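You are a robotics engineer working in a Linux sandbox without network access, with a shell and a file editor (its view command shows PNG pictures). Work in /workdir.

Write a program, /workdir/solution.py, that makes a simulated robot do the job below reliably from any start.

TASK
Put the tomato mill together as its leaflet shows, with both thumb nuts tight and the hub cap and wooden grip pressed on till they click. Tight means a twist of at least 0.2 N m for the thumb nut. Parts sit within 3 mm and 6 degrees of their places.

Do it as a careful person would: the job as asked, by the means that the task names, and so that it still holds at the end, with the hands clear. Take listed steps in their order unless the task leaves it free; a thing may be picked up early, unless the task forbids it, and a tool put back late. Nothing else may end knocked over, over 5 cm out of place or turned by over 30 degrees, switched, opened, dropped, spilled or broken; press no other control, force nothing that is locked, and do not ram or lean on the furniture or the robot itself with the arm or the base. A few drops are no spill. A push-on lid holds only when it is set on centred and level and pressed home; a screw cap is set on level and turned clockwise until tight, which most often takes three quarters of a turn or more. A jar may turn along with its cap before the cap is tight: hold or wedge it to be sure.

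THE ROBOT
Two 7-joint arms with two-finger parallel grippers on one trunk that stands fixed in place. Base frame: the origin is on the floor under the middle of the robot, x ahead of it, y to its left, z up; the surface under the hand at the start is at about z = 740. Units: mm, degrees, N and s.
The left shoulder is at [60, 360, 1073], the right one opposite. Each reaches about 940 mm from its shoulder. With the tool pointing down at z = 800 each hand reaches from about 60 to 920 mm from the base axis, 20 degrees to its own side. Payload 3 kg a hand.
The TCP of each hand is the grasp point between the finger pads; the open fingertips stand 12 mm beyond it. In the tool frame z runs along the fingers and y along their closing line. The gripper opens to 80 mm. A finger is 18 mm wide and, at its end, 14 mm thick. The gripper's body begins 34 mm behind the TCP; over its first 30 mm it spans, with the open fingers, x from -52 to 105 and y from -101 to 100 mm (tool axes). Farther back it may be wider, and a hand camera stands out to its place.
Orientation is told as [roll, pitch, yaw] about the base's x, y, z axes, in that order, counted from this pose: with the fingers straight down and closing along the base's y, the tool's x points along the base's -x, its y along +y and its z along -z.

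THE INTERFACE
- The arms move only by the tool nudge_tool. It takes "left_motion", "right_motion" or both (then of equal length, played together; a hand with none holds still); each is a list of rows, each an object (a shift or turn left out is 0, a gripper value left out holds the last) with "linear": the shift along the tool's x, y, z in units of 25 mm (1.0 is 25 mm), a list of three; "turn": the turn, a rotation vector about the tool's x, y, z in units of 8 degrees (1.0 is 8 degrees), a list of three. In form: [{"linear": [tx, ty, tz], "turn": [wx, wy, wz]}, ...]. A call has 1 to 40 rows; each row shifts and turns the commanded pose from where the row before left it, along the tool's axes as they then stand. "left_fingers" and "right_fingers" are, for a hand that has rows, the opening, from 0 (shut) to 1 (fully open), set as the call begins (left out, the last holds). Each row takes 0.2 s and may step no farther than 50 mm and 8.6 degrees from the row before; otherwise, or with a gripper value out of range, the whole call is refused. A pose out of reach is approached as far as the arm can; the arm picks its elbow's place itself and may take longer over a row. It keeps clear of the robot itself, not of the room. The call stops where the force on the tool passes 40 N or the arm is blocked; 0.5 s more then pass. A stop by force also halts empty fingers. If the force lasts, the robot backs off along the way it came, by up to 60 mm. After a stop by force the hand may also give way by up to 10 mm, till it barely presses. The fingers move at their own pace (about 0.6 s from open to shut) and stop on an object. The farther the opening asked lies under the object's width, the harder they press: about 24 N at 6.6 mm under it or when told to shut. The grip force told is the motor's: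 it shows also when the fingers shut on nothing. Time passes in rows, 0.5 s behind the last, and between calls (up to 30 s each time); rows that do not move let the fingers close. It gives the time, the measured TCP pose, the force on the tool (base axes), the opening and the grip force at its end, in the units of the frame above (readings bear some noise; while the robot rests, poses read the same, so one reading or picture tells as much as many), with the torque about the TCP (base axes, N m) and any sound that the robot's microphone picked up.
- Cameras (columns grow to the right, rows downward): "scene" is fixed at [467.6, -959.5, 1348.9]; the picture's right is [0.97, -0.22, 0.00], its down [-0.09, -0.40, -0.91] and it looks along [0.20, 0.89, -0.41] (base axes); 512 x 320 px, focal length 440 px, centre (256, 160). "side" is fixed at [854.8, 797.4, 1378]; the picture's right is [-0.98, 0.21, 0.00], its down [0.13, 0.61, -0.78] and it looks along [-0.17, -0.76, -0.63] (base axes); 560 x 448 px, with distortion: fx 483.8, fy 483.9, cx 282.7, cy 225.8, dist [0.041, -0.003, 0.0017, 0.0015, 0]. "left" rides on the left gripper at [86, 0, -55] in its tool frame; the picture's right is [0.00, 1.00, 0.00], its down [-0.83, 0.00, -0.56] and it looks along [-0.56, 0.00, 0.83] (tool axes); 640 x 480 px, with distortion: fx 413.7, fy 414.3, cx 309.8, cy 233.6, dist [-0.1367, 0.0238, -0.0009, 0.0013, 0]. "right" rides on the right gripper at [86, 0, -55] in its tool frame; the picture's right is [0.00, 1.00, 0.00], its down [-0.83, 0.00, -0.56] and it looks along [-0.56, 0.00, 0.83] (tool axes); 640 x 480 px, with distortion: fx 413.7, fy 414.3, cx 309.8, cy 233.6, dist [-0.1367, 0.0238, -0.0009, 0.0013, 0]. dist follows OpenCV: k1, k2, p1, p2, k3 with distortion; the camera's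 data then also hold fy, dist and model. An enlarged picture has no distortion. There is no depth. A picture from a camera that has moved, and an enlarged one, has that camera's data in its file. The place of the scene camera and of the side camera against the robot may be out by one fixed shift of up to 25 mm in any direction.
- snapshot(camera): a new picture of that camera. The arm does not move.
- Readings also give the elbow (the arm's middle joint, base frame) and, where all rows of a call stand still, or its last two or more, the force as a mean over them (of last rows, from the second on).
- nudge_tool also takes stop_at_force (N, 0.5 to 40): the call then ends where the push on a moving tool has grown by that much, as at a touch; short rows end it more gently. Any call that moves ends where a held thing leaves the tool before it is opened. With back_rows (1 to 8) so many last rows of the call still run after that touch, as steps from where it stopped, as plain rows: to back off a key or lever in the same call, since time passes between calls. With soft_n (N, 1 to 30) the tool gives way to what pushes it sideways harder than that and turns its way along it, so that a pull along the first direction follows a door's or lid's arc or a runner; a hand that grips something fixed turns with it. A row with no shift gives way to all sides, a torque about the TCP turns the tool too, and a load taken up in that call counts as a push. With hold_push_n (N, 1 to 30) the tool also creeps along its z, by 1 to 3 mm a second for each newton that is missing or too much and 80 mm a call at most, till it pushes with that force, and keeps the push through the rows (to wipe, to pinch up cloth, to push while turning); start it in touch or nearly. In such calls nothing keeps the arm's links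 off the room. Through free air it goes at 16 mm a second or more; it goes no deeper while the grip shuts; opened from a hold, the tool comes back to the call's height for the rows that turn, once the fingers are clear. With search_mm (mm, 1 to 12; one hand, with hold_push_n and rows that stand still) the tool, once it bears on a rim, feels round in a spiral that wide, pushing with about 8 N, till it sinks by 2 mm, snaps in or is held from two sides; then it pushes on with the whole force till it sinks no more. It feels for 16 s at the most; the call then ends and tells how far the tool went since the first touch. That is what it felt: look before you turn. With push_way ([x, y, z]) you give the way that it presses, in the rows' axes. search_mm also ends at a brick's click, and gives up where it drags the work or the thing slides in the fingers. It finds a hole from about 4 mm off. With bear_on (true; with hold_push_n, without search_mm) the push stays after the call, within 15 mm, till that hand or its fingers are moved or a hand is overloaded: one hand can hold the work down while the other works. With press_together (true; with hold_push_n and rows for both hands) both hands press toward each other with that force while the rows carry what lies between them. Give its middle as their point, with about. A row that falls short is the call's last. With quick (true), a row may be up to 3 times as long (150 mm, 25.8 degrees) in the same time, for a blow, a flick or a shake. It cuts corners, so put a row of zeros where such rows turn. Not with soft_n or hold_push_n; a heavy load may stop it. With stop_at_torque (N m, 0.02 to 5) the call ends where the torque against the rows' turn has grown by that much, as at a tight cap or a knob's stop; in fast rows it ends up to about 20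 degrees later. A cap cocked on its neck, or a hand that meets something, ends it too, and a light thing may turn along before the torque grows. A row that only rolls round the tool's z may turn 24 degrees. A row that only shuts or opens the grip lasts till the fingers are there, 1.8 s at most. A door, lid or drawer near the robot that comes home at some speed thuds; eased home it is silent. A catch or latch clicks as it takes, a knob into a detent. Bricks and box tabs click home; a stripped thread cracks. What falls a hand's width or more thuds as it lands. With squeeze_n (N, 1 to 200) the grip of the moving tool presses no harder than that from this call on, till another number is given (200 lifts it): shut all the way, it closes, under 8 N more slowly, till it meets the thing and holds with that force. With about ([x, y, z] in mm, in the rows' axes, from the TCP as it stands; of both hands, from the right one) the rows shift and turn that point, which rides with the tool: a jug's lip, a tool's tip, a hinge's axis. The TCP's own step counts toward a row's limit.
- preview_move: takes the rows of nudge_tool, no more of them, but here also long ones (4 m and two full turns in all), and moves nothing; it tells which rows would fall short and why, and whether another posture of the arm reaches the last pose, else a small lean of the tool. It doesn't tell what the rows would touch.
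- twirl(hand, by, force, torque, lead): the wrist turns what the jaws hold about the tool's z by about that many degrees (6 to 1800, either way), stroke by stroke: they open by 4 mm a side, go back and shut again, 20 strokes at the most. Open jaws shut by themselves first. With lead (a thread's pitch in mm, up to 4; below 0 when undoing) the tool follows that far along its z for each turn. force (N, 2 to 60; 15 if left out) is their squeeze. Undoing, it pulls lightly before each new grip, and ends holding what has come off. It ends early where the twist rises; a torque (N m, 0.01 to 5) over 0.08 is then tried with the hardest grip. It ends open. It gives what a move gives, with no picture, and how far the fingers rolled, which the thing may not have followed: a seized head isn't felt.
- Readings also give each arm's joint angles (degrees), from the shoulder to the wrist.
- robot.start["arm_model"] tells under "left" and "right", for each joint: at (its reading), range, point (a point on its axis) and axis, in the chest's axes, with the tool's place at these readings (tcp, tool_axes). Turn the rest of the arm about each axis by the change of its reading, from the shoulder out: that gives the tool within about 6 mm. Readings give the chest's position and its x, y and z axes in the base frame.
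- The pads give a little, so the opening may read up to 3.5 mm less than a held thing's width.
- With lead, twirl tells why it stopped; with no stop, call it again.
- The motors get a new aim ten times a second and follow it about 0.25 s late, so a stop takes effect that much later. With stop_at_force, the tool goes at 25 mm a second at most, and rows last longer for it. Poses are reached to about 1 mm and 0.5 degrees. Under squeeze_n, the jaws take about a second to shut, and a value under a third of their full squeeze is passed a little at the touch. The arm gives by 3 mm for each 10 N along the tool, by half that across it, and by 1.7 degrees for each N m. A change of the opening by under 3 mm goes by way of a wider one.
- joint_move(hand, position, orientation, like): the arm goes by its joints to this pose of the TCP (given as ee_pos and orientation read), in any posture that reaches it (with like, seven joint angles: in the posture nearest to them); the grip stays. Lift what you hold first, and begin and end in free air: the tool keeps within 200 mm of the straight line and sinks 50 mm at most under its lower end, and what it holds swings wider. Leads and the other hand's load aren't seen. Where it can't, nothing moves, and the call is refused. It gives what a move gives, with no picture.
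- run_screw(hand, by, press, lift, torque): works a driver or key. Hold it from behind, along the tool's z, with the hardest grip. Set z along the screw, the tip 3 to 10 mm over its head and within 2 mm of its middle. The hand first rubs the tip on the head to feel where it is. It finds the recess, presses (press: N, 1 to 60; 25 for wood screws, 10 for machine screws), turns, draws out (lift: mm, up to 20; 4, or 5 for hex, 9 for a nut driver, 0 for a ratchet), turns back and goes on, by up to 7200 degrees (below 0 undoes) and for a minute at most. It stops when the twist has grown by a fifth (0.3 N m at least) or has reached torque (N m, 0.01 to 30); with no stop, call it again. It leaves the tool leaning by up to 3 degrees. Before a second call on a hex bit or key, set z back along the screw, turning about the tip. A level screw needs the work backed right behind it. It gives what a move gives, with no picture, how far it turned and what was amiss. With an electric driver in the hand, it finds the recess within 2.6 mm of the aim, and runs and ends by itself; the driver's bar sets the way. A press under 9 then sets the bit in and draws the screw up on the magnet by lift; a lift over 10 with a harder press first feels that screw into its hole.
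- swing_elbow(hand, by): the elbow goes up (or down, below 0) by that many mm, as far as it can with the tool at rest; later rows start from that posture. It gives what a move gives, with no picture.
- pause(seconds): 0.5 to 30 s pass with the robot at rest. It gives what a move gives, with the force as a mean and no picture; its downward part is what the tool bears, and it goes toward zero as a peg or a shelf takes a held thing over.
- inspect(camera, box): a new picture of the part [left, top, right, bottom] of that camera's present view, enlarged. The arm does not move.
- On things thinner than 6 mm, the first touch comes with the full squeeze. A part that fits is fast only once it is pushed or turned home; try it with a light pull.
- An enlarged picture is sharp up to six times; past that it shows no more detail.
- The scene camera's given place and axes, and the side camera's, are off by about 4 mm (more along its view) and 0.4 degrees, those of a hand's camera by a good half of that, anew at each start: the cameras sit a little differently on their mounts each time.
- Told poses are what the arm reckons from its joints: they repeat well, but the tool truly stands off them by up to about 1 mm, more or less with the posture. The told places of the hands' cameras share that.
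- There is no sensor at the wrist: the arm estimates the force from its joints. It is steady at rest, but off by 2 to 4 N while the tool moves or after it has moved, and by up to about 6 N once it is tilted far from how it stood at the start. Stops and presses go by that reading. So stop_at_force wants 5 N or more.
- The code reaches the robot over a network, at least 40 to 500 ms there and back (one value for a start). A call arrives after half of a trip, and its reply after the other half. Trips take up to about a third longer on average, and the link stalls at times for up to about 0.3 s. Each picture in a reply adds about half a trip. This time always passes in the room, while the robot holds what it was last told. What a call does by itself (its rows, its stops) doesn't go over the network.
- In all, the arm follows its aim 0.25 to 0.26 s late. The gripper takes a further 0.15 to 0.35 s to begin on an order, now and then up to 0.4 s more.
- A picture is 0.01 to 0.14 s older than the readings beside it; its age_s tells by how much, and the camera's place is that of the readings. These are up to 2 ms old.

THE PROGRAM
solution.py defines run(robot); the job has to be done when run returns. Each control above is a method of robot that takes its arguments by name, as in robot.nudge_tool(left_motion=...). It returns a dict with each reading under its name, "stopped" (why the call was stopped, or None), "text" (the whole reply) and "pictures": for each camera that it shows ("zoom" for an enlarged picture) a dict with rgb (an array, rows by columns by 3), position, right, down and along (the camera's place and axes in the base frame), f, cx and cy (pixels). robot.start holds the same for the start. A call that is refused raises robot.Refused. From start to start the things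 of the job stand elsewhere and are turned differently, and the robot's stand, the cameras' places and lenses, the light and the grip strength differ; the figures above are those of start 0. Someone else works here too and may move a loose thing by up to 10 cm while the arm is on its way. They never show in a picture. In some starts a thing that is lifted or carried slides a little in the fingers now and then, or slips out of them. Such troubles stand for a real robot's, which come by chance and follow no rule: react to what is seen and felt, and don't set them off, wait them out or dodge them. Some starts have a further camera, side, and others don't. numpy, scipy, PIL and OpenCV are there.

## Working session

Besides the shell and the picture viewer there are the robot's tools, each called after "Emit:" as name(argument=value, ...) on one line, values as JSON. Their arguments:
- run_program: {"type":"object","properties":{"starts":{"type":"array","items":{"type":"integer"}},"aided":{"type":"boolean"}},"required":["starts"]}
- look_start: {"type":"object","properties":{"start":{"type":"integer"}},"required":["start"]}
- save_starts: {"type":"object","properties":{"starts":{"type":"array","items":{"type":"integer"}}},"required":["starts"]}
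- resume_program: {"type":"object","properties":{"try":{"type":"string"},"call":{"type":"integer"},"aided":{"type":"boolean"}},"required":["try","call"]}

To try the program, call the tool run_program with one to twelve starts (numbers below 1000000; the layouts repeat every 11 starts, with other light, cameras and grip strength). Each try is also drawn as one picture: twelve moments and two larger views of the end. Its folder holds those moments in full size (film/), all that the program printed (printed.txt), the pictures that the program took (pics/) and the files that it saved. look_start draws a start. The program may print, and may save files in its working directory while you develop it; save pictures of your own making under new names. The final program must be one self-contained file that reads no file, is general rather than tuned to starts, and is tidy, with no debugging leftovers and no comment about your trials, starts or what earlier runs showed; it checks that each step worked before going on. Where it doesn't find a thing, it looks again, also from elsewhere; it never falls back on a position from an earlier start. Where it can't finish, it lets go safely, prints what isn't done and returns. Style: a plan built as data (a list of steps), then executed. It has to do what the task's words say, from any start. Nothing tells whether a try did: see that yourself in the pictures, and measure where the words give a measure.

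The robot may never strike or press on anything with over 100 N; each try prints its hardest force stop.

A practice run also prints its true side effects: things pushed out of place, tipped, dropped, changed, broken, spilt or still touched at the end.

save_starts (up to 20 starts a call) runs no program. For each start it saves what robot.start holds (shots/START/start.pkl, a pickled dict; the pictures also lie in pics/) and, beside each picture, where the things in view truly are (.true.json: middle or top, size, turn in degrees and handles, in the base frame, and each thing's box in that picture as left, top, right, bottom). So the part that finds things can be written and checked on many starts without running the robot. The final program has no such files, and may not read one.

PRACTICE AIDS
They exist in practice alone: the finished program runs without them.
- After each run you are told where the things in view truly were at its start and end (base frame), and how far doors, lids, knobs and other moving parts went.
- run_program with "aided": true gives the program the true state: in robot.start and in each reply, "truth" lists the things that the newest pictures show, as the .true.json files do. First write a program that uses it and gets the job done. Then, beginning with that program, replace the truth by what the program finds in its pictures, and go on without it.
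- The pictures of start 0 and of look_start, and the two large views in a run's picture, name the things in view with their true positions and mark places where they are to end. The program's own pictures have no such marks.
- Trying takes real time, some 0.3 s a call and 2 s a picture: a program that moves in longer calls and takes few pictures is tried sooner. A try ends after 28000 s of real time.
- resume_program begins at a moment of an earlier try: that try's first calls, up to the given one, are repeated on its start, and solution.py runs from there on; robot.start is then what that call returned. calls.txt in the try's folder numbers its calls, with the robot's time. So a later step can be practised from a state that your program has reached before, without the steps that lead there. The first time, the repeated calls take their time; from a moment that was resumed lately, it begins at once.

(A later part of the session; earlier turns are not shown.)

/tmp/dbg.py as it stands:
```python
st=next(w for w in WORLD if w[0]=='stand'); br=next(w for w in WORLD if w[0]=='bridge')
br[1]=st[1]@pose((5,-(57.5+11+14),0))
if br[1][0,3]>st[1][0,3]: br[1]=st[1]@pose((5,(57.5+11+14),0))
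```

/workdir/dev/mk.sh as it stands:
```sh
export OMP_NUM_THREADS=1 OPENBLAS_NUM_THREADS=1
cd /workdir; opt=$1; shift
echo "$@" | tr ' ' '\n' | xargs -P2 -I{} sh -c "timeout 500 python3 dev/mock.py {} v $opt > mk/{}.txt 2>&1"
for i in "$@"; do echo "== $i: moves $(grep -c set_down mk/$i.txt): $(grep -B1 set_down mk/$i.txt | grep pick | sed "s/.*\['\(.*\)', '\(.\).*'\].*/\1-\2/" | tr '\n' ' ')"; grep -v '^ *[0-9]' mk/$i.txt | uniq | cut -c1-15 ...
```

```bash
cd /workdir; cat src/b_models.py src/c_vision.py src/d_search.py
```

```text
POST = 78.0        # the posts' distance from the mill's axis
CRANK = 48.0       # the crank pin's distance from the axis


def post(x):
    return Solid([(8, 18), (8, 123), (4, 123), (4, 173), (3.2, 173.5), (2.9, 176)], at=pose((x, 0, 0)))


def paddle(angle):
    return box((10.5, -10, -1.7), (36, 10, 1.7), pose(turn=(0, 0, angle)) @ pose((0, 6.3, 9), (46, 0, 0)), "black")


SHAPES = {
    "stand": Shape([Solid([(8, 4), (8, 16), (6, 18)], stretch=(87, 49.5), tone="red"), Solid([(20, 0), (20, 4)]),
                    Solid([(47.3, 18), (47.3, 22)], tone="red"), bore(43, 18, 22, tone="red"),
                    post(POST), post(-POST)], 1.5),
    "cup": Shape([Solid([(41, 0), (41, 52)], tone="white"), bore(38, 3, 52)], 3),
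    "bowl": Shape([Solid([(44, 0), (44, 7), (63, 50)]), box((-91, -12, 45), (91, 12, 50)),
                   Solid([(34, 0), (34, 3), (41, 3), (41, 7), (60, 50)], hollow=True),
                   bore(5, 45, 50, POST), bore(5, 45, 50, -POST)], 2.5),
    "sieve": Shape([Solid([(40, 0), (40, 3), (6, 3), (6, 16), (4.5, 21)])], 2),
    "spindle": Shape([Solid([(11.3, 0), (12, 14), (12, 25)], tone="black"), Solid([(7, 25), (7, 80.5), (6, 81.5)]),
                      Solid([(5.1, 81.5), (5.1, 92), (4.1, 94)], 6), Solid([(3, 94), (3, 100), (2, 102)]),
                      paddle(30.5), paddle(150.5), paddle(270.5), bore(6.5, 0, 19, tone="black")], 1.2),
    "sleeve": Shape([Solid([(9.45, 0), (9.45, 22)], tone="black"), bore(4.5, 0, 22, tone="black")], 1),
    "spring": Shape([Solid([(10.1, 0), (10.1, 40.6)], tone="wire"), bore(8.3, 0, 41, tone="wire")], 1),
    "bridge": Shape([box((-91, -14, 0), (91, 14, 12), tone="red"), bore(7.8, 0, 12, tone="red"),
                     bore(4.9, 0, 12, POST, tone="red"), bore(4.9, 0, 12, -POST, tone="red")], 2),
    "nut": Shape([Solid([(8, 0), (8, 4.4), (13.5, 4.4), (13.5, 13.8)], tone="brass"), bore(4.4, 0, 14, tone="brass")], 1),
    "crank": Shape([Solid([(12.3, 0), (12.3, 12)]), box((8, -6.5, 0), (56, 6.5, 12)), bore(5.4, 0, 12, sides=6),
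                    Solid([(4, 12), (4, 26), (3, 28)], at=pose((CRANK, 0, 0)))], 1),
    "cap": Shape([Solid([(10.3, 0), (10.3, 11.2), (9.6, 12.8), (5, 13.7), (1, 14)], tone="red"), bore(3.3, 0, 9, tone="red")], 1),
    "grip": Shape([Solid([(12.5, 0), (12.5, 31.5), (11.05, 34.6), (1, 35.6)], tone="wood"), bore(4.3, 0, 18, tone="wood")], 1),
}

# Edges of the finger on the tool's +y side, measured from its pad's face.
FINGER_EDGES = np.array([
    [(8.4, 13.4, 9.35), (8.3, 1.5, 9.45)], [(8.68, 14.44, 7.0), (9.02, 14.23, -5.8)],
    [(8.35, 9.36, 8.5), (8.7, 9.35, 0.0)], [(8.6, 7.98, -6.76), (-7.4, 8.0, -6.77)],
    [(-8.4, 0.7, -6.2), (-8.06, 7.4, -6.57)], [(-8.8, 8.5, -7.6), (-10.3, 16.3, -21.5)],
    [(9.0, 16.1, -7.4), (10.0, 22.0, -17.0)]])
FINGER = Shape([box((-9.5, 0, -7), (9.5, 15, 12)),
                box((-11, 0, -26), (11, 8.5, 1), pose((0, 7.3, -6.5), (30, 0, 0))),
                box((-11.5, 15.5, -40), (11.5, 28, -22))], 3)
# What the hand takes up besides its fingers: body, plug, camera with its bracket, wrist and cable.
PALM = Shape([box((-24, -101, -60), (24, 101, -34)), box((-32, -102, -112), (32, 102, -42)),
              box((-53, -30, -85), (-24, 30, -39)), box((70, -16, -85), (108, 16, -44)),
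              box((24, -16, -105), (90, 16, -62)), Solid([(52, -330), (52, -105)]),
              box((-25, 0, -165), (25, 92, -112), pose(turn=(0, 0, -45)))], 4)
# The underside of a ball as thick as the forearm.
BALL = np.array([apply(pose(turn=slope * towards(angle)), -54 * Z)
                 for slope, step in ((0, 360), (28, 60), (60, 30)) for angle in range(0, 360, step)])


# ---------------------------------------------------------------- pictures

TABLE = 740.0
CAMERA = pose((86, 0, -55)) @ pose(turn=(0, -34.2, 0)) @ pose(turn=(0, 0, 90))   # in the tool frame
# Colours as log(red / green) and log(blue / green) against the table's grey, and how far they may stray.
TONES = {"red": (1.25, -0.05, 0.55), "brass": (0.25, -1.2, 0.5), "wood": (0.33, -0.5, 0.2),
         "steel": (0, 0, 0.16), "wire": (0, 0, 0.16), "white": (0.03, -0.05, 0.12), "black": (0, 0, 0.35)}


def finger_bodies(tool, opening):
    return [(FINGER, tool @ pose(turn=(0, 0, angle)) @ pose((0, opening / 2, 0))) for angle in (0, 180)]


def in_sight(points, eye, bodies):
    """Which of the points none of the bodies hides from the eye."""
    seen = np.ones(len(points), bool)
    rays = unit(points - eye)
    for shape, T in bodies:
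        arm = apply(T, shape.middle) - eye
        doubtful = seen & (arm @ arm - (rays @ arm) ** 2 < shape.radius ** 2)
        if doubtful.any():
            back = inverse(T)
            seen[doubtful] = ~shape.hides(apply(back, points[doubtful]), apply(back, eye))
    return seen


class View:
    """A picture of a hand's camera, with the hand's pose and opening when it was taken."""

    def __init__(self, picture, hand, tool, opening, mount=CAMERA, grey=None):
        self.image = np.asarray(picture["rgb"], np.float32)
        self.focal = np.array([picture["f"], picture.get("fy") or picture["f"]], float)
        self.centre = np.array([picture["cx"], picture["cy"]], float) - 0.5
        self.lens = np.zeros(5) if picture.get("dist") is None else np.array(picture["dist"], float)
        self.size = np.array(self.image.shape[1::-1])
        self.hand, self.tool, self.opening, self.grey, self.blockers = hand, tool, opening, grey, []
        self.smooth = cv2.GaussianBlur(self.image, (0, 0), max(0.7, self.focal[0] / 1500))
        self.mount_at(mount)

    def mount_at(self, mount):
        self.camera = self.tool @ mount
        self.shift(np.eye(4))
        self.fingers = finger_bodies(self.tool, self.opening)
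        self.free = np.ones(self.image.shape[:2], np.uint8)
        for shape, T in self.fingers:
            for solid in shape.solids:
                spots = self.project(apply(T, solid.edges(4)[:, 0]), keep=True)
                cv2.fillConvexPoly(self.free, cv2.convexHull(np.round(spots).astype(np.int32)), 0)

    def shift(self, move):
        self.camera = move @ self.camera
        self.eye, self.back = self.camera[:3, 3], inverse(self.camera)

    def project(self, points, keep=False):
        """Pixels of points; those behind the camera or far off its view are sent out of the picture."""
        p = apply(self.back, points)
        depth = np.maximum(p[..., 2], 1)
        x, y = p[..., 0] / depth, p[..., 1] / depth
        k1, k2, p1, p2, _ = self.lens
        r2 = np.minimum(x * x + y * y, 1.7)
        gain = 1 + k1 * r2 + k2 * r2 * r2
        spots = np.stack([x * gain + 2 * p1 * x * y + p2 * (r2 + 2 * x * x),
                          y * gain + p1 * (r2 + 2 * y * y) + 2 * p2 * x * y], -1) * self.focal + self.centre
        return spots if keep else np.where((p[..., 2] > 20)[..., None], spots, -1000)

    def within(self, spots, border=3):
        return ((spots >= border) & (spots < self.size - 1 - border)).all(-1)

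    def sample(self, spots, image=None):
        shape = spots.shape[:-1]
        grid = spots.reshape(len(spots), -1, 2).astype(np.float32)
        out = cv2.remap(self.smooth if image is None else image, grid, None, cv2.INTER_LINEAR,
                        borderMode=cv2.BORDER_REPLICATE)
        return out.reshape(shape + out.shape[2:])

    def sees(self, points, bodies):
        """Which of the points lie in the picture and aren't hidden by the fingers or the bodies."""
        seen = self.within(self.project(points))
        seen[seen] = in_sight(points[seen], self.eye, self.fingers + self.blockers + bodies)
        return seen

    def tone(self, colours, tone):
        """How well colours of this picture go with the named tone, from 0 to 1."""
        red, blue, spread = TONES[tone]
        c = np.log((colours + 6) / (self.grey + 6))
        off_red, off_blue = c[..., 0] - c[..., 1] - red, c[..., 2] - c[..., 1] - blue
        match = np.exp(-(off_red ** 2 + off_blue ** 2) / (2 * spread ** 2))
        if tone == "black":
            match = match * np.clip((-0.25 - c[..., 1]) / 0.35, 0, 1)
        if tone == "white":
            match = match * np.clip((c[..., 1] + 0.35) / 0.35, 0, 1)
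        return match


# ---------------------------------------------------------------- fitting a model to pictures

REACH = 14      # samples on either side of an edge


class Fit(namedtuple("Fit", "pose edges colour shown")):
    """A fitted pose, the shares of its edges that were found and of its colours that match, and how much of it shows."""

    @property
    def quality(self):
        return self.edges * min(1.0, self.colour / 0.3)

    @property
    def good(self):
        return self.quality > 0.38 and self.shown > 0.04


def profiles(view, points, ways, span):
    """Edge strength across each model edge, within span mm, and how a shift of the point moves across it."""
    spots = view.project(points)
    slopes = np.stack([view.project(points + 0.1 * axis) - spots for axis in (X, Y, Z)], -1) / 0.1
    along = np.einsum("nij,nj->ni", slopes, ways)
    weight = np.linalg.norm(along, axis=1)
    along = unit(along)
    across = along[:, ::-1] * (1, -1)
    gradient = np.einsum("ni,nij->nj", across, slopes)
    scale = np.linalg.norm(gradient, axis=1)
    blur = max(1.0, view.focal[0] / 900)
    pitch = np.maximum(span * scale / (REACH - 2), 0.6 * blur)
    offsets = np.arange(-REACH - 1, REACH + 2)[None, :, None] * pitch[:, None, None] * across[:, None]
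    reach = np.maximum(0.4 * scale, 0.9)[:, None, None] * along[:, None]
    colours = sum(view.sample(spots[:, None] + offsets + k * reach) for k in (-1, 0, 1)) / 3
    level = np.sqrt(colours.mean(-1)[:, 1:-1] + 20)
    change = np.linalg.norm(colours[:, 2:] - colours[:, :-2], axis=-1) / level
    floor = max(0.3, 2.0 * np.percentile(change, 30))
    return change, floor, gradient / scale[:, None], pitch / scale, np.minimum(weight / scale, 1), 1 / scale


def peaks(change, floor, pitch):
    """The four strongest edges of each profile: their offsets in mm and their strengths."""
    before, here, after = change[:, :-2], change[:, 1:-1], change[:, 2:]
    top = np.where((here > before) & (here >= after), here, 0)
    best = np.argsort(-top, 1)[:, :4]
    before, here, after, top = (np.take_along_axis(v, best, 1) for v in (before, here, after, top))
    offset = best + 1 - REACH + np.clip(0.5 * (before - after) / np.minimum(before - 2 * here + after, -1e-6), -0.5, 0.5)
    strength = top ** 2 / (top ** 2 + floor ** 2) * (0.35 + 0.65 * top / (top[:, :1] + 1e-6))
    return offset * pitch[:, None], strength


def fit_edges(edges, T, views, spread, spans, axes=None):
    """Move the pose T till the model's edges lie on the pictures' edges.

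    edges(view, T) gives the visible edges in the model's frame. spread is how far T may be out: three
    shifts and three turns along the axes given (the base's, if none). Returns the pose and the share
    of the edges that were found.
    """
    basis = np.kron(np.eye(2), np.eye(3) if axes is None else axes[:3, :3]) * np.maximum(spread, 1e-3)
    start, state, found = T, np.zeros(6), 0.0
    for turn, span in enumerate(spans):
        rows = []
        if turn < 2:
            models = [edges(view, T) for view in views]
        for view, (points, ways) in zip(views, models):
            if len(points) > 5:
                arms = points @ T[:3, :3].T
                change, floor, gradient, pitch, weight, pixel = profiles(view, arms + T[:3, 3], ways @ T[:3, :3].T, span)
                slope = np.hstack([gradient, np.radians(np.cross(arms, gradient))]) @ basis
                rows.append((slope, *peaks(change, floor, pitch), weight, pixel))
        if not rows:
            break
        slope, offset, strength, weight, pixel = (np.concatenate(v) for v in zip(*rows))
        count, step = len(slope), np.zeros(6)
        grain = np.maximum(0.7 * pixel, 0.15)
        if turn == 0:
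            step = best_step(slope, offset, strength * weight[:, None], span)
        for width in np.geomspace(max(span / 5, 0.3), max(span / 12, 0.2), 6):
            width = np.maximum(width, grain)
            miss = offset - (slope @ step)[:, None]
            share = strength * np.exp(-0.5 * (miss / width[:, None]) ** 2)
            total = share.sum(1)
            trust = weight * total / (total + 0.25) / width ** 2 * min(1.0, 16 * len(rows) / count)
            normal = slope.T @ (slope * trust[:, None]) + np.eye(6)
            pull = slope.T @ (trust * (share * miss).sum(1) / (total + 1e-9)) - (state + step)
            step = step + np.linalg.solve(normal, pull)
        miss = (offset - (slope @ step)[:, None]) / np.maximum(grain * 1.3, 0.35)[:, None]
        found = float(np.average((strength * np.exp(-0.5 * miss ** 2)).max(1), weights=weight + 1e-6))
        state = state + step
        move = basis @ state
        T = nudged(start, move[:3], move[3:])
    return T, found


def best_step(slope, offset, strength, span):
    """The step that meets the most edges, out of a grid over the three ways that move them most."""
    every = max(1, len(slope) // 250)
    slope, offset, strength = slope[::every], offset[::every], strength[::every]
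    sizes, ways = np.linalg.eigh(slope.T @ slope / len(slope))
    width = span / 7
    ladders = []
    for size, way in zip(np.sqrt(np.maximum(sizes[-3:], 1e-9)), ways.T[-3:]):
        limit = min(2.5, span / (1.4 * size))
        rungs = int(min(limit * size * 1.4 / width, 7))
        ladders.append(np.outer(np.linspace(-limit, limit, 2 * rungs + 1) * (rungs > 0), way))
    steps = (ladders[0][:, None, None] + ladders[1][None, :, None] + ladders[2][None, None]).reshape(-1, 6)
    grid = np.linspace(-2 * span, 2 * span, 85)
    table = (strength[:, :, None] * np.exp(-0.5 * ((offset[:, :, None] - grid) / width) ** 2)).max(1)
    cells = np.clip(np.round((steps @ slope.T - grid[0]) / (grid[1] - grid[0])), 0, 84).astype(int)
    return steps[np.argmax(table[np.arange(len(slope)), cells].mean(1) - 0.004 * (steps ** 2).sum(1))]


def fit(bodies, views, spread, others=(), spans=(5, 2, 1), axes=None, near=None):
    """Fit the bodies as one to the views, and tell the first one's pose.

    others are bodies that may hide them; near, if given, picks the points of theirs that count.
    """
    start = bodies[0][1]
    members = [(shape, inverse(start) @ T) for shape, T in bodies]

    def pick(view, T, points, most):
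        """Of points in the first body's frame, a fair sample, and which of that sample the view shows."""
        wanted = np.flatnonzero(near(apply(T, points))) if near else np.arange(len(points))
        wanted = wanted[::view.within(view.project(apply(T, points[wanted]))).sum() // most + 1]
        return wanted, view.sees(apply(T, points[wanted]), [(shape, T @ at) for shape, at in members] + others)

    def edges(view, T):
        lines = [(shape.outline(apply(inverse(T @ at), view.eye)), at) for shape, at in members]
        points = np.vstack([apply(at, points) for (points, _), at in lines])
        ways = np.vstack([ways @ at[:3, :3].T for (_, ways), at in lines])
        wanted, seen = pick(view, T, points, 600)
        return points[wanted[seen]], ways[wanted[seen]]

    T, found = fit_edges(edges, start, views, spread, spans, axes)
    shape, matches, shown = bodies[0][0], [np.zeros(0)], 0.0
    for view in views:
        front = np.flatnonzero(dots(unit(apply(inverse(T), view.eye) - shape.skin), shape.normals) > 0.25)
        wanted, seen = pick(view, T, shape.skin[front] + 0.3 * shape.normals[front], 150)
        shown, seen = max(shown, seen.sum() / max(len(seen), 1)), front[wanted[seen]]
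        for tone in set(shape.tones[seen]):
            spots = view.project(apply(T, shape.skin[seen[shape.tones[seen] == tone]]))
            matches.append(view.tone(view.sample(spots), tone))
    matches = np.concatenate(matches)
    return Fit(T, found, float(matches.mean()) if len(matches) else 0.0, shown)


def best_fit(results):
    return max(results, key=lambda result: result.quality)


def find_mount(views):
    """Where the camera truly sits on the hand, from the fingers' edges in its pictures."""
    share = np.linspace(0, 1, 14)[:, None, None]
    points = (FINGER_EDGES[:, 0] * (1 - share) + FINGER_EDGES[:, 1] * share).reshape(-1, 3)
    ways = np.tile(unit(FINGER_EDGES[:, 1] - FINGER_EDGES[:, 0]), (len(share), 1))
    back = inverse(CAMERA)

    def edges(view, T):
        near = points + (0, view.opening / 2, 0)
        p, w = np.vstack([near, near * (1, -1, 1)]), np.vstack([ways, ways * (1, -1, 1)])
        p, w = apply(back, p), w @ back[:3, :3].T
        seen = view.within(view.project(apply(T, p)))
        return p[seen], w[seen]

    for view in views:
        view.eye, view.back = np.zeros(3), np.eye(4)
    tries = [fit_edges(edges, pose((0, 0, depth)), views, (3, 3, 4, 0.05, 0.05, 0.3), (7, 2, 1, 0.7))
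             for depth in (-10, -5, 0, 5, 10)]
    T, found = max(tries, key=lambda t: t[1])
    return CAMERA @ inverse(T), found


# ---------------------------------------------------------------- searching the table


class Sweep:
    """The edges and tones of several views, laid out on level planes over a patch of the table."""

    def __init__(self, views, low, high, cell):
        self.views, self.cell, self.low = views, cell, np.array(low, float)
        self.knots = np.ceil((np.array(high) - low) / (8 * cell)).astype(int)
        self.shape = tuple(8 * self.knots)
        self.cache = {}

    def places(self, cells=None):
        """Where these cells lie, or all of them."""
        cells = np.moveaxis(np.indices(self.shape), 0, -1) if cells is None else np.asarray(cells)
        return self.low + (cells + 0.5) * self.cell

    def warps(self, z):
        """For each view, the pixels of the plane's cells and whether it shows them."""
        if ("warps", z) not in self.cache:
            knots = self.places(8 * np.moveaxis(np.indices(self.knots), 0, -1) + 3.5)
            points = np.dstack([knots, np.full(self.knots, TABLE + z)])
            warps = []
            for view in self.views:
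                spots = cv2.resize(view.project(points).astype(np.float32), self.shape[::-1])
                shown = cv2.remap(view.free, spots, None, cv2.INTER_NEAREST)
                shown[:4], shown[-4:], shown[:, :4], shown[:, -4:] = 0, 0, 0, 0
                warps.append((view, spots, cv2.erode(shown, None).astype(np.float32)))
            self.cache["warps", z] = [w for w in warps if w[2].any()]
        return self.cache["warps", z]

    def layer(self, what, z):
        """A tone's match, or a part of the edges' structure tensor, averaged over the views."""
        z = 3 * round(z / 3)
        if (what, z) not in self.cache:
            names = (what,) if what in TONES and what != "wire" else ("straight", "slant", "wire")
            totals, count = np.zeros((len(names), *self.shape), np.float32), 1e-3
            for view, spots, shown in self.warps(z):
                colours = view.sample(spots)
                if len(names) == 1:
                    totals += shown * view.tone(colours, what)
                else:
                    gx, gy = (cv2.Sobel(np.log(colours + 25), -1, i, 1 - i, scale=1 / 8) for i in (0, 1))
                    xx, xy, yy = dots(gx, gx), dots(gx, gy), dots(gy, gy)
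                    grey = np.exp(-(np.log((colours[..., 0] + 6) / (colours[..., 2] + 6) * view.grey[2] / view.grey[0]) / 0.25) ** 2)
                    totals += np.array([xx - yy, 2 * xy, (xx + yy) * grey]) * (shown / (xx + yy + 0.003))
                count = count + shown
            self.cache.update({(name, z): total / count for name, total in zip(names, totals)})
        return self.cache[what, z]

    def add(self, score, what, point, factor):
        """Add to each cell's score what the layer shows at this offset from it."""
        (i, j), (n, m) = np.round(point[:2] / self.cell).astype(int), self.shape
        part = self.layer(what, point[2])[max(i, 0):max(n + min(i, 0), 0), max(j, 0):max(m + min(j, 0), 0)]
        score[max(-i, 0):max(-i, 0) + len(part), max(-j, 0):max(-j, 0) + part.shape[1]] += part * float(factor)

    def cover(self, points):
        """The cells within the points' hull, seen from above."""
        cells = np.round((points[:, :2] - self.low) / self.cell - 0.5).astype(np.int32)
        return cv2.fillConvexPoly(np.zeros(self.shape, np.uint8), cv2.convexHull(cells[:, ::-1].copy()), 1) > 0

    def guesses(self, shape, rest, period, doubt, count):
        """The likeliest poses of a shape that lies as in rest, turned by up to period; doubt lowers a cell's score."""
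        rest = nudged(rest, -apply(rest, shape.middle) * (1, 1, 0))
        eye = apply(inverse(rest), (0.1, 0.2, 1e4))
        points, ways = shape.outline(eye)
        keep = ~shape.hides(points, eye) & (np.abs(ways @ rest[2, :3]) < 0.8) & (points @ rest[2, :3] < 60)
        keep = np.flatnonzero(keep)[::keep.sum() // 60 + 1]
        points, ways = apply(rest, points[keep]), np.angle((ways[keep] @ rest[:3, :3].T) @ (1, 1j, 0))
        skin = np.flatnonzero(shape.skin @ rest[2, :3] < 60)
        skin = skin[::len(skin) // 25 + 1]
        best, angles = np.full(self.shape, -1, np.float32), np.zeros(self.shape)
        step = np.degrees(2 * self.cell / np.linalg.norm(points[:, :2], axis=1).max())
        for angle in np.linspace(0, period, int(period / step) + 1, endpoint=False):
            T = pose((0, 0, -TABLE), (0, 0, angle))
            score = np.zeros(self.shape, np.float32)
            for point, twice in zip(apply(T, points), 2 * (ways + np.radians(angle))):
                self.add(score, "straight", point, -np.cos(twice) / len(points))
                self.add(score, "slant", point, -np.sin(twice) / len(points))
            for point, tone in zip(apply(T @ rest, shape.skin[skin]), shape.tones[skin]):
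                self.add(score, tone, point, 0.5 / len(skin))
            angles[score > best] = angle
            best = np.maximum(best, score)
        best -= doubt
        tops = np.argwhere((best == ndimage.maximum_filter(best, int(14 / self.cell))) & (best > 0.25))
        tops = tops[np.argsort(-best[tuple(tops.T)])[:count]]
        return [(float(best[i, j]), pose((*self.places((i, j)), 0), (0, 0, angles[i, j])) @ rest) for i, j in tops]


def table_grey(view):
    """The table's colour in a view of it."""
    points = np.array([(x, y, TABLE) for x in range(560, 900, 12) for y in range(-300, 420, 12)])
    spots = view.project(points)
    return np.median(view.sample(spots[view.within(spots)]), 0)
```

```bash
cd /workdir; cat dev/mock.py; (sh dev/mk.sh move 104 105 113 130 116 127 > /tmp/mv.txt 2>&1 &)
```

```text
# kinematic mock: vision replaced by truth; checks planner + job logic, counts time, flags collisions
exec(open('/workdir/dev/vt.py').read())
import traceback
SEED=int(sys.argv[1]); S=SEED%11; OPT=sys.argv[2:]
rng=np.random.default_rng(SEED)
start=pickle.load(open(f'/workdir/shots/{S}/start.pkl','rb'))
WORLD=[[k,T.copy(),False] for k,T in truths(S)]
cache=f'/workdir/dev/cache_{S}.pkl'
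if not os.path.exists(cache):
    vs=sviews(S); b=Bench(); b.search([Sweep(vs,*AREA,c) for c in(1.5,3)]); b.read_table(vs); pickle.dump((b.inland,b.clutter,b.table),open(cache,'wb'))
INLAND,CLUTTER,TBL=pickle.load(open(cache,'rb'))
class Refused(Exception): pass
class Robot:
    Refused=Refused
    def __init__(s):
        s.start=start; s.t=0; s.calls=0; s.pics=0; s.T={}; s.w={}; s.held={}; s.heard=''
        for h in ('left','right'):
            s.T[h]=Hand(s,h,start).tool; s.w[h]=79.9; s.held[h]=None
    def reply(s,**k):
        s.calls+=1; s.t+=0.8
        r={'stopped':None,'text':'','time_s':s.t}
        for h in s.T:
            r[h+'_ee_pos']=np.round(s.T[h][:3,3],1).tolist(); r[h+'_orientation']=np.round(Rotation.from_matrix((s.T[h]@inverse(DOWN))[:3,:3]).as_euler('xyz',degrees=True),1).tolist(); r[h+'_width']=s.w[h]; r[h+'_force']=[0,0,0]; r[h+'_torque']=[0,0,0]
        r.update(k); return r
    def walk(s,h,rows):
        T=s.T[h]
        for r in rows:
            T=T@pose(25*np.array(r.get('linear',(0,0,0))),8*np.array(r.get('turn',(0,0,0)))); yield T
    def support(s,w):
        k,T,_=w; st=next(x for x in WORLD if x[0]=='stand')[1]
        for step in PLAN[1:]:
            if step.kind==k and isinstance(step,Fitting):
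                g=next(x for x in WORLD if x[0]==step.guide)
                seat=g[1]@pose(step.at); base=T if T[2,2]>0 else Part(k).turned_over(T)
                if (g[2] or step.guide=='stand') and flat((seat-base)[:3,3])<4: return seat[2,3]+(7 if k=='nut' and not any(x[0]=='nut' and x[2] and x[1][2,3]<seat[2,3]+6 and flat((x[1]-seat)[:3,3])<4 for x in WORLD) else 0),True
        return TABLE,False
    def preview_move(s,**k):
        h=[x for x in k if x.endswith('_motion')][0][:-7]; H=Hand(s,h,start)
        return s.reply(text='would fall short' if any(np.isinf(H.strain(T)) for T in s.walk(h,k[h+'_motion'])) else 'ok')
    def nudge_tool(s,**k):
        stopped=None; extra={}; n=0
        for h in ('left','right'):
            rows=k.get(h+'_motion')
            if rows is None: continue
            assert 1<=len(rows)<=40
            for r in rows:
                if np.linalg.norm(r['linear'])*25>50 or np.linalg.norm(r['turn'])*8>8.6: raise Refused('row too long %s'%r)
            if h+'_fingers' in k:
                want=80*k[h+'_fingers']; assert 0<=want<=80
                if s.held[h] and want>s.w[h]:
                    w=s.held[h][0]; s.held[h]=None; z,seat=s.support(w); P=Part(w[0])
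                    if not seat:
                        up=max(P.rests+[-Z]*P.flips,key=lambda u:(w[1][:3,:3]@u)[2]) if not(P.period==0 and abs(w[1][2,2])<.5) else None
                        if up is not None: w[1]=nudged(w[1],turn=turn_of(tipped(w[1][:3,:3]@up,Z,180)))
                    drop=P.shape.bottom(w[1])-z
                    if drop>2 and w[0]!='spring': print('   !! dropped',w[0],round(drop,1))
                    w[1]=P.resting(w[1],z); w[2]=seat
                    if seat and w[0]=='crank': w[1]=w[1]@pose((0,0,.6),(0,3,0))
                if want==0 and not s.held[h] and s.T[h][2,3]<TABLE+208:
                    best=min(WORLD,key=lambda w:np.linalg.norm(apply(w[1],SHAPES[w[0]].cloud)-s.T[h][:3,3],axis=1).min()+(8 if w[0]=='stand' else 0)-(4 if SHAPES[w[0]].radius<30 else 0))
                    s.held[h]=(best,inverse(s.T[h])@best[1]); s.w[h]=Part(best[0]).width or 4.3
                elif not s.held[h]: s.w[h]=want
            H=Hand(s,h,start); prev=s.T[h]; m=0
            for i,T in enumerate(s.walk(h,rows)):
                m+=max(0.2,np.linalg.norm((T-prev)[:3,3])/25 if 'stop_at_force' in k else 0); prev=T
                if s.held[h]:
                    w,g=s.held[h]; z,seat=s.support([w[0],T@g,0]); low=SHAPES[w[0]].bottom(T@g)
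                    if low<z-(1.0 if 'stop_at_force' in k else 0.8) and w[0]!='stand':
                        if 'stop_at_force' in k:
                            T=raised(T,z-low); stopped='touch'
                            if w[0] in('cap','grip') and seat: extra['heard']='snap'
                        else: print('   !! rams',w[0],round(z-low,1))
                    w[1]=T@g
                    if 'slip' in OPT and w[0]!='stand' and not seat and 'stop_at_force' not in k and len(rows)>4 and rng.random()<0.008:
                        P=Part(w[0]); R,_=P.rest_poses()[rng.integers(len(P.rests))]
                        for tr in range(200):
                            U=pose((*(w[1][:2,3]+rng.normal(0,20+tr/3,2)),0),(0,0,rng.uniform(0,360)))@R
                            if Relief(np.vstack([apply(x[1],SHAPES[x[0]].cloud) for x in WORLD if x is not w])).gap(P.points(U)*(1,1,0)+TABLE*Z,4)>-1: break
                        w[1]=U; s.held[h]=None; s.w[h]=0; stopped='the held thing left the tool'; print('   ** slip',w[0],U[:3,3].round(),U[2,2].round())
                elif 'stop_at_force' in k and T[2,3]<770.2 and flat((T-next(x for x in WORLD if x[0]=='stand')[1])[:3,3])<50:
                    T=raised(T,770.2-T[2,3]); stopped='touch'
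                if s.w[h]==0 and not s.held[h]:
                    for w in WORLD:
                        while not w[2] and w[0]!='stand' and abs((T-s.T[h])[2,3])<.5 and SHAPES[w[0]].depth(apply(inverse(w[1])@T,finger_points(0))).max()>0: w[1]=nudged(w[1],.5*unit((T-s.T[h])[:3,3]*(1,1,0)))
                s.T[h]=T
                if np.isinf(H.strain(T)): print('   !! strain',h,T[:3,3].round(),round(yaw_of(T)),round(180-tilt_of(T)))
                s.collide(h)
                if stopped: break
            n=max(n,m)
        s.t+=n
        if 'stop_at_torque' in k: stopped='the torque grew'
        return s.reply(stopped=stopped,**extra)
    def collide(s,h):
        pts=apply(s.T[h],hand_points(s.w[h])); held=s.held[h][0] if s.held[h] else None
        o='left' if h=='right' else 'right'
        if np.linalg.norm((s.T[h]-s.T[o])[:3,3])<500 and cKDTree(apply(s.T[o],hand_points(s.w[o]))).query(pts[::3],distance_upper_bound=30)[0].min()<25: print('   !! hands close',h)
        if pts[:,2].min()<TABLE: print('   !! hand in table',h)
        pts=pts[pts[:,2]<TABLE+200]
        for w in WORLD:
            if w is held or not len(pts): continue
            d=SHAPES[w[0]].depth(apply(inverse(w[1]),pts)).max()
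            if d>0.7: print('   !! hand',h,'hits',w[0],round(d,1),s.T[h][:3,3].round())
            if held and flat((w[1]-held[1])[:3,3])<200:
                d=SHAPES[w[0]].depth(apply(inverse(w[1])@held[1],SHAPES[held[0]].cloud)).max()
                if d>(3.5 if w[2] or w[0]=='stand' else 1) and not w[2]&(held[0]=='stand'): print('   !! held',held[0],'hits',w[0],round(d,1),s.T[h][:3,3].round())
    def pic(s,name,camera):
        s.pics+=1; return s.reply(pictures={name:dict(start['pictures'][camera])})
    def snapshot(s,camera): return s.pic(camera,camera)
    def inspect(s,camera,box):
        assert 0<=box[0]<box[2]<=640 and 0<=box[1]<box[3]<=480,box
        return s.pic('zoom',camera)
    def pause(s,seconds): s.t+=seconds; return s.reply()
    def twirl(s,hand,by,force,torque,lead=0):
        w=min([x for x in WORLD if x[0]=='nut'],key=lambda x:flat((x[1]-s.T[hand])[:3,3])); d=min(by/360*1.25,w[1][2,3]-902); w[1]=raised(w[1],-d); s.T[hand]=raised(s.T[hand],-d); s.t+=60*d/6; s.w[hand]=41
        return s.reply(stopped='tight: the twist reached' if d<by/360*1.25-.01 else None,**{'fingers rolled':d/1.25*360,'strokes':3})
def fit(bodies,views,spread,others=(),spans=(5,2,1),axes=None,near=None):
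    shape,T=bodies[0]; k=next(k for k in SHAPES if SHAPES[k] is shape); P=Part(k); best=(1e9,None)
    for w in WORLD:
        if w[0]==k:
            for U in [w[1]]+[P.turned_over(w[1])]*P.flips:
                if P.period: U=min([U@pose(turn=(0,0,a)) for a in range(0,360,P.period)],key=lambda V:np.linalg.norm((V-T)[:3,:3]))
                else: U=nudged(T,(U-T)[:3,3],turn_of(tipped(T[:3,2],U[:3,2],180)))
                e=np.abs(P.points(U)-P.points(T)).max()
                if e<best[0]: best=e,U
    if best[0]>3+spans[0]*1.5: return Fit(T,0.1,0.1,0.8)
    return Fit(nudged(best[1],rng.normal(0,.1,3)),0.8-0.01*best[0],0.8,0.8)
def search(b,views):
    for part in b.missing():
        for w in WORLD:
            if w[0]==part.kind and not any(q.kind==w[0] and flat(q.middle()-apply(w[1],q.shape.middle))<8 for q in b.known()):
                if w[1][2,2]<-.99 and part.flips: w[1]=part.turned_over(w[1])
                b.put(part,w[1].copy()); break
Bench.search=search
def read_table(b,views): b.inland,b.clutter,b.table,b.mapped=INLAND,CLUTTER,TBL,True
def sightings(b,part,sweeps,rests):
    out=[]
    for w in WORLD:
        if w[0]==part.kind and not w[2] and not any(q.kind==w[0] and flat(q.middle()-apply(w[1],q.shape.middle))<8 for q in b.known()):
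            if w[1][2,2]<-.99 and part.flips: w[1]=part.turned_over(w[1])
            out.append(Sighting(.9,.9,Fit(w[1].copy(),.8,.8,.8)))
    return out
Bench.sightings=sightings
Bench.read_table=read_table
def find_mount(views): return CAMERA,1
robot=Robot()
def trace(name):
    f=getattr(Job,name)
    def g(self,*a,**k):
        t,c=robot.t,time.process_time()
        try: return f(self,*a,**k)
        finally:
            d=[x.kind if hasattr(x,'kind') else x.name for x in a if hasattr(x,'kind') or hasattr(x,'name')]
            hand=a[0] if a and isinstance(a[0],Hand) else a[1].hand if name=='pick' else self.left; d+=[hand.name]
            print('%6.0f %-10s %s  %.0fs cpu %.1f  tool %s yaw %.0f lean %.0f'%(t,name,d,robot.t-t,time.process_time()-c,hand.aim[:3,3].round(),hand.yaw(hand.aim),180-tilt_of(hand.aim)))
    setattr(Job,name,g)
for n in (['pick','set_down','push','drag','bring_on','carry_out','survey'] if 'v' in OPT else []): trace(n)
if 'move' in OPT:
    _pick=Job.pick; COUNT=[0]; WHEN=set(rng.choice(16,3,replace=False))
    def pick(self,part,hold):
        if COUNT[0] in WHEN:
            w=min([w for w in WORLD if w[0]==part.kind],key=lambda w:flat((w[1]-part.pose)[:3,3]))
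            rel=Relief(np.vstack([CLUTTER]+[apply(x[1],SHAPES[x[0]].cloud) for x in WORLD if x is not w]))
            for _ in range(300):
                U=nudged(w[1],rng.uniform(25,100)*towards(rng.uniform(0,360))); p=part.points(U)
                if rel.gap(p*(1,1,0)+TABLE*Z,8)>-1 and p[:,0].min()>550 and p[:,0].max()<940 and p[:,1].max()<440:
                    print('   ** moved',w[0],w[1][:2,3].round(),U[:2,3].round()); w[1]=U; break
        COUNT[0]+=1
        return _pick(self,part,hold)
    Job.pick=pick
if "d" in OPT: exec(open("/tmp/dbg.py").read())
run(robot)
print('START',S,'time %.0f calls %d pics %d cpu %.0f'%(robot.t,robot.calls,robot.pics,time.process_time()),'fitted',sum(w[2] for w in WORLD))
```

Emit:
run_program(starts=[2,14,15,16,17,18], aided=true)

```text
start 2: the program ran to its end; ended at 1264 s after 509 calls; force stops 0; side effects: none; picture: runs/023_start2/film.png
truly, at the start (base frame, mm): mill stand middle [812.0, 108.0, 828.0], turned -92.0 degrees; catch cup middle [707.0, 293.0, 766.0], turned -86.0 degrees; mill bowl middle [848.0, 329.0, 765.0], turned -82.0 degrees; sieve disc middle [890.0, -61.0, 750.0], turned -65.0 degrees; paddle spindle middle [778.0, -58.0, 791.0], turned -77.0 degrees; steel spring middle [813.0, -141.0, 760.0], turned -94.0 degrees; bridge bar middle [684.0, 114.0, 746.0], turned -90.0 degrees; spacer sleeve middle [582.0, 158.0, 751.0], turned -112.0 degrees; spacer sleeve middle [638.0, 131.0, 751.0], turned -107.0 degrees; crank arm middle [695.0, -45.0, 754.0], turned -109.0 degrees; thumb nut middle [627.0, 81.0, 747.0], turned -5.0 degrees; thumb nut middle [599.0, 16.0, 747.0], turned -23.0 degrees; hub cap middle [686.0, -118.0, 747.0], turned -97.0 degrees; wooden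 grip middle [872.0, -173.0, 758.0], turned -89.0 degrees; drying rod middle [810.0, -249.0, 758.0], turned -90.0 degrees; drying rod middle [810.0, -222.0, 758.0], turned -90.0 degrees
truly, at the end (base frame, mm): mill stand middle [768.0, 115.0, 828.0], turned -88.0 degrees; catch cup middle [769.0, 114.0, 784.0], turned -84.0 degrees; mill bowl middle [768.0, 114.0, 843.0], turned -88.0 degrees; sieve disc middle [768.0, 115.0, 831.0], turned -48.0 degrees; paddle spindle middle [772.0, 115.0, 875.0], turned 153.0 degrees; steel spring middle [769.0, 115.0, 869.0], turned -167.0 degrees; bridge bar middle [768.0, 114.0, 896.0], turned -88.0 degrees; spacer sleeve middle [770.0, 36.0, 879.0], turned -110.0 degrees; spacer sleeve middle [766.0, 192.0, 879.0], turned -135.0 degrees; crank arm middle [769.0, 91.0, 919.0], turned -87.0 degrees; thumb nut middle [766.0, 193.0, 909.0], turned -74.0 degrees; thumb nut middle [770.0, 37.0, 909.0], turned -48.0 degrees; hub cap middle [768.0, 115.0, 926.0], turned -94.0 degrees; wooden grip middle [771.0, 66.0, 934.0], turned -69.0 degrees; notched rail middle [650.0, -530.0, 751.0], turned -90.0 degrees
The mill is put together.
sim time 1264, calls 509, cpu 67

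start 14: the program ran to its end; ended at 1379 s after 575 calls; force stops 0; side effects: none; picture: runs/023_start14/film.png
truly, at the start (base frame, mm): mill stand middle [802.0, 122.0, 828.0], turned -88.0 degrees; catch cup middle [660.0, 292.0, 766.0], turned -74.0 degrees; mill bowl middle [885.0, 350.0, 765.0], turned -92.0 degrees; sieve disc middle [876.0, -67.0, 750.0], turned -79.0 degrees; paddle spindle middle [763.0, -89.0, 791.0], turned -90.0 degrees; steel spring middle [744.0, -20.0, 760.0], turned -65.0 degrees; bridge bar middle [704.0, 102.0, 746.0], turned -91.0 degrees; spacer sleeve middle [662.0, 179.0, 751.0], turned -93.0 degrees; spacer sleeve middle [760.0, 253.0, 751.0], turned -70.0 degrees; crank arm middle [652.0, -83.0, 754.0], turned -86.0 degrees; thumb nut middle [648.0, 94.0, 747.0], turned -14.0 degrees; thumb nut middle [653.0, 33.0, 747.0], turned 5.0 degrees; hub cap middle [740.0, -164.0, 747.0], turned -63.0 degrees; wooden grip middle [894.0, -177.0, 758.0], turned -66.0 degrees; drying rod middle [810.0, -222.0, 758.0], turned -90.0 degrees; drying rod middle [810.0, -249.0, 758.0], turned -90.0 degrees
truly, at the end (base frame, mm): mill stand middle [768.0, 125.0, 828.0], turned -88.0 degrees; catch cup middle [769.0, 125.0, 784.0], turned -72.0 degrees; mill bowl middle [769.0, 125.0, 843.0], turned -88.0 degrees; sieve disc middle [769.0, 125.0, 831.0], turned -1.0 degrees; paddle spindle middle [773.0, 125.0, 875.0], turned 152.0 degrees; steel spring middle [768.0, 125.0, 868.0], turned -138.0 degrees; bridge bar middle [769.0, 125.0, 896.0], turned -88.0 degrees; spacer sleeve middle [770.0, 47.0, 879.0], turned -106.0 degrees; spacer sleeve middle [766.0, 203.0, 879.0], turned -67.0 degrees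; crank arm middle [769.0, 101.0, 919.0], turned -89.0 degrees; thumb nut middle [766.0, 203.0, 909.0], turned -100.0 degrees; thumb nut middle [770.0, 47.0, 909.0], turned -61.0 degrees; hub cap middle [768.0, 125.0, 925.0], turned -61.0 degrees; wooden grip middle [769.0, 76.0, 935.0], turned -51.0 degrees; notched rail middle [650.0, -530.0, 751.0], turned -90.0 degrees
The mill is put together.
sim time 1379, calls 575, cpu 82

start 15: the program ran to its end; ended at 1128 s after 519 calls; force stops 0; side effects: none; picture: runs/023_start15/film.png
truly, at the start (base frame, mm): mill stand middle [814.0, 118.0, 828.0], turned -99.0 degrees; catch cup middle [671.0, 270.0, 766.0], turned -94.0 degrees; mill bowl middle [871.0, 346.0, 765.0], turned -85.0 degrees; sieve disc middle [867.0, -64.0, 750.0], turned -86.0 degrees; paddle spindle middle [763.0, -85.0, 791.0], turned -97.0 degrees; steel spring middle [811.0, -169.0, 760.0], turned -75.0 degrees; bridge bar middle [694.0, 91.0, 746.0], turned -94.0 degrees; spacer sleeve middle [571.0, 131.0, 751.0], turned -90.0 degrees; spacer sleeve middle [629.0, 166.0, 751.0], turned -69.0 degrees; crank arm middle [662.0, -79.0, 754.0], turned -88.0 degrees; thumb nut middle [606.0, 67.0, 747.0], turned 23.0 degrees; thumb nut middle [632.0, -13.0, 747.0], turned -6.0 degrees; hub cap middle [657.0, -160.0, 747.0], turned -59.0 degrees; wooden grip middle [880.0, -153.0, 758.0], turned -72.0 degrees; drying rod middle [810.0, -222.0, 758.0], turned -90.0 degrees; drying rod middle [810.0, -249.0, 758.0], turned -90.0 degrees
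truly, at the end (base frame, mm): mill stand middle [787.0, 126.0, 828.0], turned -99.0 degrees; catch cup middle [788.0, 126.0, 784.0], turned -104.0 degrees; mill bowl middle [787.0, 125.0, 843.0], turned -99.0 degrees; sieve disc middle [787.0, 125.0, 831.0], turned -133.0 degrees; paddle spindle middle [786.0, 130.0, 875.0], turned -102.0 degrees; steel spring middle [788.0, 126.0, 868.0], turned -128.0 degrees; bridge bar middle [787.0, 126.0, 896.0], turned -100.0 degrees; spacer sleeve middle [799.0, 203.0, 879.0], turned -84.0 degrees; spacer sleeve middle [775.0, 49.0, 879.0], turned -78.0 degrees; crank arm middle [783.0, 103.0, 919.0], turned -100.0 degrees; thumb nut middle [800.0, 203.0, 909.0], turned -20.0 degrees; thumb nut middle [775.0, 49.0, 909.0], turned -29.0 degrees; hub cap middle [788.0, 126.0, 925.0], turned -54.0 degrees; wooden grip middle [779.0, 78.0, 935.0], turned -113.0 degrees; notched rail middle [650.0, -530.0, 751.0], turned -90.0 degrees
spring: the spring can't be seen where last found
The mill is put together.
sim time 1128, calls 519, cpu 46

start 16: the program ran to its end; ended at 680 s after 378 calls; force stops 0; side effects: none; picture: runs/023_start16/film.png
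truly, at the start (base frame, mm): mill stand middle [801.0, 99.0, 828.0], turned -93.0 degrees; catch cup middle [693.0, 340.0, 766.0], turned -108.0 degrees; mill bowl middle [877.0, 344.0, 765.0], turned -95.0 degrees; sieve disc middle [893.0, -89.0, 750.0], turned -79.0 degrees; paddle spindle middle [776.0, -67.0, 791.0], turned -90.0 degrees; steel spring middle [689.0, -164.0, 760.0], turned -99.0 degrees; bridge bar middle [698.0, 87.0, 746.0], turned -87.0 degrees; spacer sleeve middle [686.0, 207.0, 751.0], turned -97.0 degrees; spacer sleeve middle [625.0, 214.0, 751.0], turned -114.0 degrees; crank arm middle [597.0, -31.0, 754.0], turned -94.0 degrees; thumb nut middle [628.0, 71.0, 747.0], turned -8.0 degrees; thumb nut middle [593.0, 132.0, 747.0], turned -34.0 degrees; hub cap middle [608.0, -132.0, 747.0], turned -90.0 degrees; wooden grip middle [786.0, -136.0, 758.0], turned -117.0 degrees; drying rod middle [810.0, -249.0, 758.0], turned -90.0 degrees; drying rod middle [810.0, -276.0, 758.0], turned -90.0 degrees
truly, at the end (base frame, mm): mill stand middle [766.0, 105.0, 828.0], turned -92.0 degrees; catch cup middle [765.0, 105.0, 784.0], turned -110.0 degrees; mill bowl middle [766.0, 105.0, 843.0], turned -92.0 degrees; sieve disc middle [766.0, 105.0, 831.0], turned -66.0 degrees; paddle spindle middle [601.0, 78.0, 751.0], turned -170.0 degrees; steel spring middle [689.0, -164.0, 760.0], turned -99.0 degrees; bridge bar middle [662.0, -109.0, 746.0], turned -107.0 degrees; spacer sleeve middle [686.0, 207.0, 751.0], turned -97.0 degrees; spacer sleeve middle [625.0, 214.0, 751.0], turned -114.0 degrees; crank arm middle [597.0, -31.0, 754.0], turned -94.0 degrees; thumb nut middle [625.0, 75.0, 747.0], turned -6.0 degrees; thumb nut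 middle [650.0, 270.0, 747.0], turned -41.0 degrees; hub cap middle [608.0, -132.0, 747.0], turned -90.0 degrees; wooden grip middle [786.0, -136.0, 758.0], turned -117.0 degrees; notched rail middle [650.0, -530.0, 751.0], turned -90.0 degrees
spindle: the spindle slipped out of the fingers
spindle: no spindle can be found
spindle: no spindle can be found
spindle: no spindle can be found
spindle: no spindle can be found
Not done: spindle, sleeve, sleeve, spring, bridge, nut, nut, spindle, crank, grip, crank, cap
sim time 680, calls 378, cpu 107

start 17: the program ran to its end; ended at 1127 s after 489 calls; force stops 0; side effects: none; picture: runs/023_start17/film.png
truly, at the start (base frame, mm): mill stand middle [824.0, 111.0, 828.0], turned -100.0 degrees; catch cup middle [668.0, 322.0, 766.0], turned -65.0 degrees; mill bowl middle [843.0, 345.0, 765.0], turned -86.0 degrees; sieve disc middle [872.0, -63.0, 750.0], turned -96.0 degrees; paddle spindle middle [767.0, -56.0, 791.0], turned -79.0 degrees; steel spring middle [801.0, -148.0, 760.0], turned -88.0 degrees; bridge bar middle [701.0, 97.0, 746.0], turned -88.0 degrees; spacer sleeve middle [631.0, 227.0, 751.0], turned -74.0 degrees; spacer sleeve middle [619.0, 172.0, 751.0], turned -74.0 degrees; crank arm middle [658.0, -82.0, 754.0], turned -75.0 degrees; thumb nut middle [595.0, 99.0, 747.0], turned 5.0 degrees; thumb nut middle [603.0, 26.0, 747.0], turned 7.0 degrees; hub cap middle [707.0, -181.0, 747.0], turned -100.0 degrees; wooden grip middle [869.0, -162.0, 758.0], turned -107.0 degrees; drying rod middle [810.0, -276.0, 758.0], turned -90.0 degrees; drying rod middle [810.0, -303.0, 758.0], turned -90.0 degrees
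truly, at the end (base frame, mm): mill stand middle [785.0, 123.0, 828.0], turned -97.0 degrees; catch cup middle [786.0, 123.0, 784.0], turned -73.0 degrees; mill bowl middle [786.0, 124.0, 843.0], turned -97.0 degrees; sieve disc middle [786.0, 123.0, 831.0], turned -151.0 degrees; paddle spindle middle [784.0, 120.0, 875.0], turned 22.0 degrees; steel spring middle [787.0, 123.0, 868.0], turned -127.0 degrees; bridge bar middle [786.0, 123.0, 896.0], turned -97.0 degrees; spacer sleeve middle [796.0, 200.0, 879.0], turned -81.0 degrees; spacer sleeve middle [775.0, 46.0, 879.0], turned -82.0 degrees; crank arm middle [783.0, 100.0, 919.0], turned -97.0 degrees; thumb nut middle [795.0, 201.0, 909.0], turned -29.0 degrees; thumb nut middle [775.0, 46.0, 909.0], turned -14.0 degrees; hub cap middle [787.0, 123.0, 925.0], turned -108.0 degrees; wooden grip middle [780.0, 75.0, 935.0], turned -144.0 degrees; notched rail middle [650.0, -530.0, 751.0], turned -90.0 degrees
The mill is put together.
sim time 1127, calls 489, cpu 43

start 18: the program ran to its end; ended at 1037 s after 469 calls; force stops 0; side effects: none; picture: runs/023_start18/film.png
truly, at the start (base frame, mm): mill stand middle [826.0, 114.0, 828.0], turned -84.0 degrees; catch cup middle [662.0, 305.0, 766.0], turned -108.0 degrees; mill bowl middle [846.0, 342.0, 765.0], turned -97.0 degrees; sieve disc middle [884.0, -65.0, 750.0], turned -84.0 degrees; paddle spindle middle [764.0, -82.0, 791.0], turned -106.0 degrees; steel spring middle [783.0, -172.0, 760.0], turned -76.0 degrees; bridge bar middle [693.0, 101.0, 746.0], turned -84.0 degrees; spacer sleeve middle [621.0, 206.0, 751.0], turned -126.0 degrees; spacer sleeve middle [617.0, 140.0, 751.0], turned -59.0 degrees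; crank arm middle [685.0, -42.0, 754.0], turned -95.0 degrees; thumb nut middle [622.0, 63.0, 747.0], turned 7.0 degrees; thumb nut middle [616.0, 7.0, 747.0], turned -4.0 degrees; hub cap middle [634.0, -83.0, 747.0], turned -55.0 degrees; wooden grip middle [851.0, -160.0, 758.0], turned -73.0 degrees; drying rod middle [810.0, -222.0, 758.0], turned -90.0 degrees; drying rod middle [810.0, -249.0, 758.0], turned -90.0 degrees
truly, at the end (base frame, mm): mill stand middle [762.0, 123.0, 828.0], turned -85.0 degrees; catch cup middle [763.0, 123.0, 784.0], turned -119.0 degrees; mill bowl middle [762.0, 123.0, 843.0], turned -85.0 degrees; sieve disc middle [763.0, 123.0, 831.0], turned -110.0 degrees; paddle spindle middle [767.0, 123.0, 875.0], turned 155.0 degrees; steel spring middle [763.0, 123.0, 869.0], turned -87.0 degrees; bridge bar middle [762.0, 123.0, 896.0], turned -85.0 degrees; spacer sleeve middle [754.0, 201.0, 879.0], turned -120.0 degrees; spacer sleeve middle [768.0, 46.0, 879.0], turned -54.0 degrees; crank arm middle [764.0, 99.0, 919.0], turned -85.0 degrees; thumb nut middle [755.0, 201.0, 909.0], turned -43.0 degrees; thumb nut middle [769.0, 45.0, 909.0], turned 12.0 degrees; hub cap middle [763.0, 122.0, 926.0], turned -50.0 degrees; wooden grip middle [767.0, 73.0, 934.0], turned -128.0 degrees; notched rail middle [650.0, -530.0, 751.0], turned -90.0 degrees
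The mill is put together.
sim time 1037, calls 469, cpu 61
```

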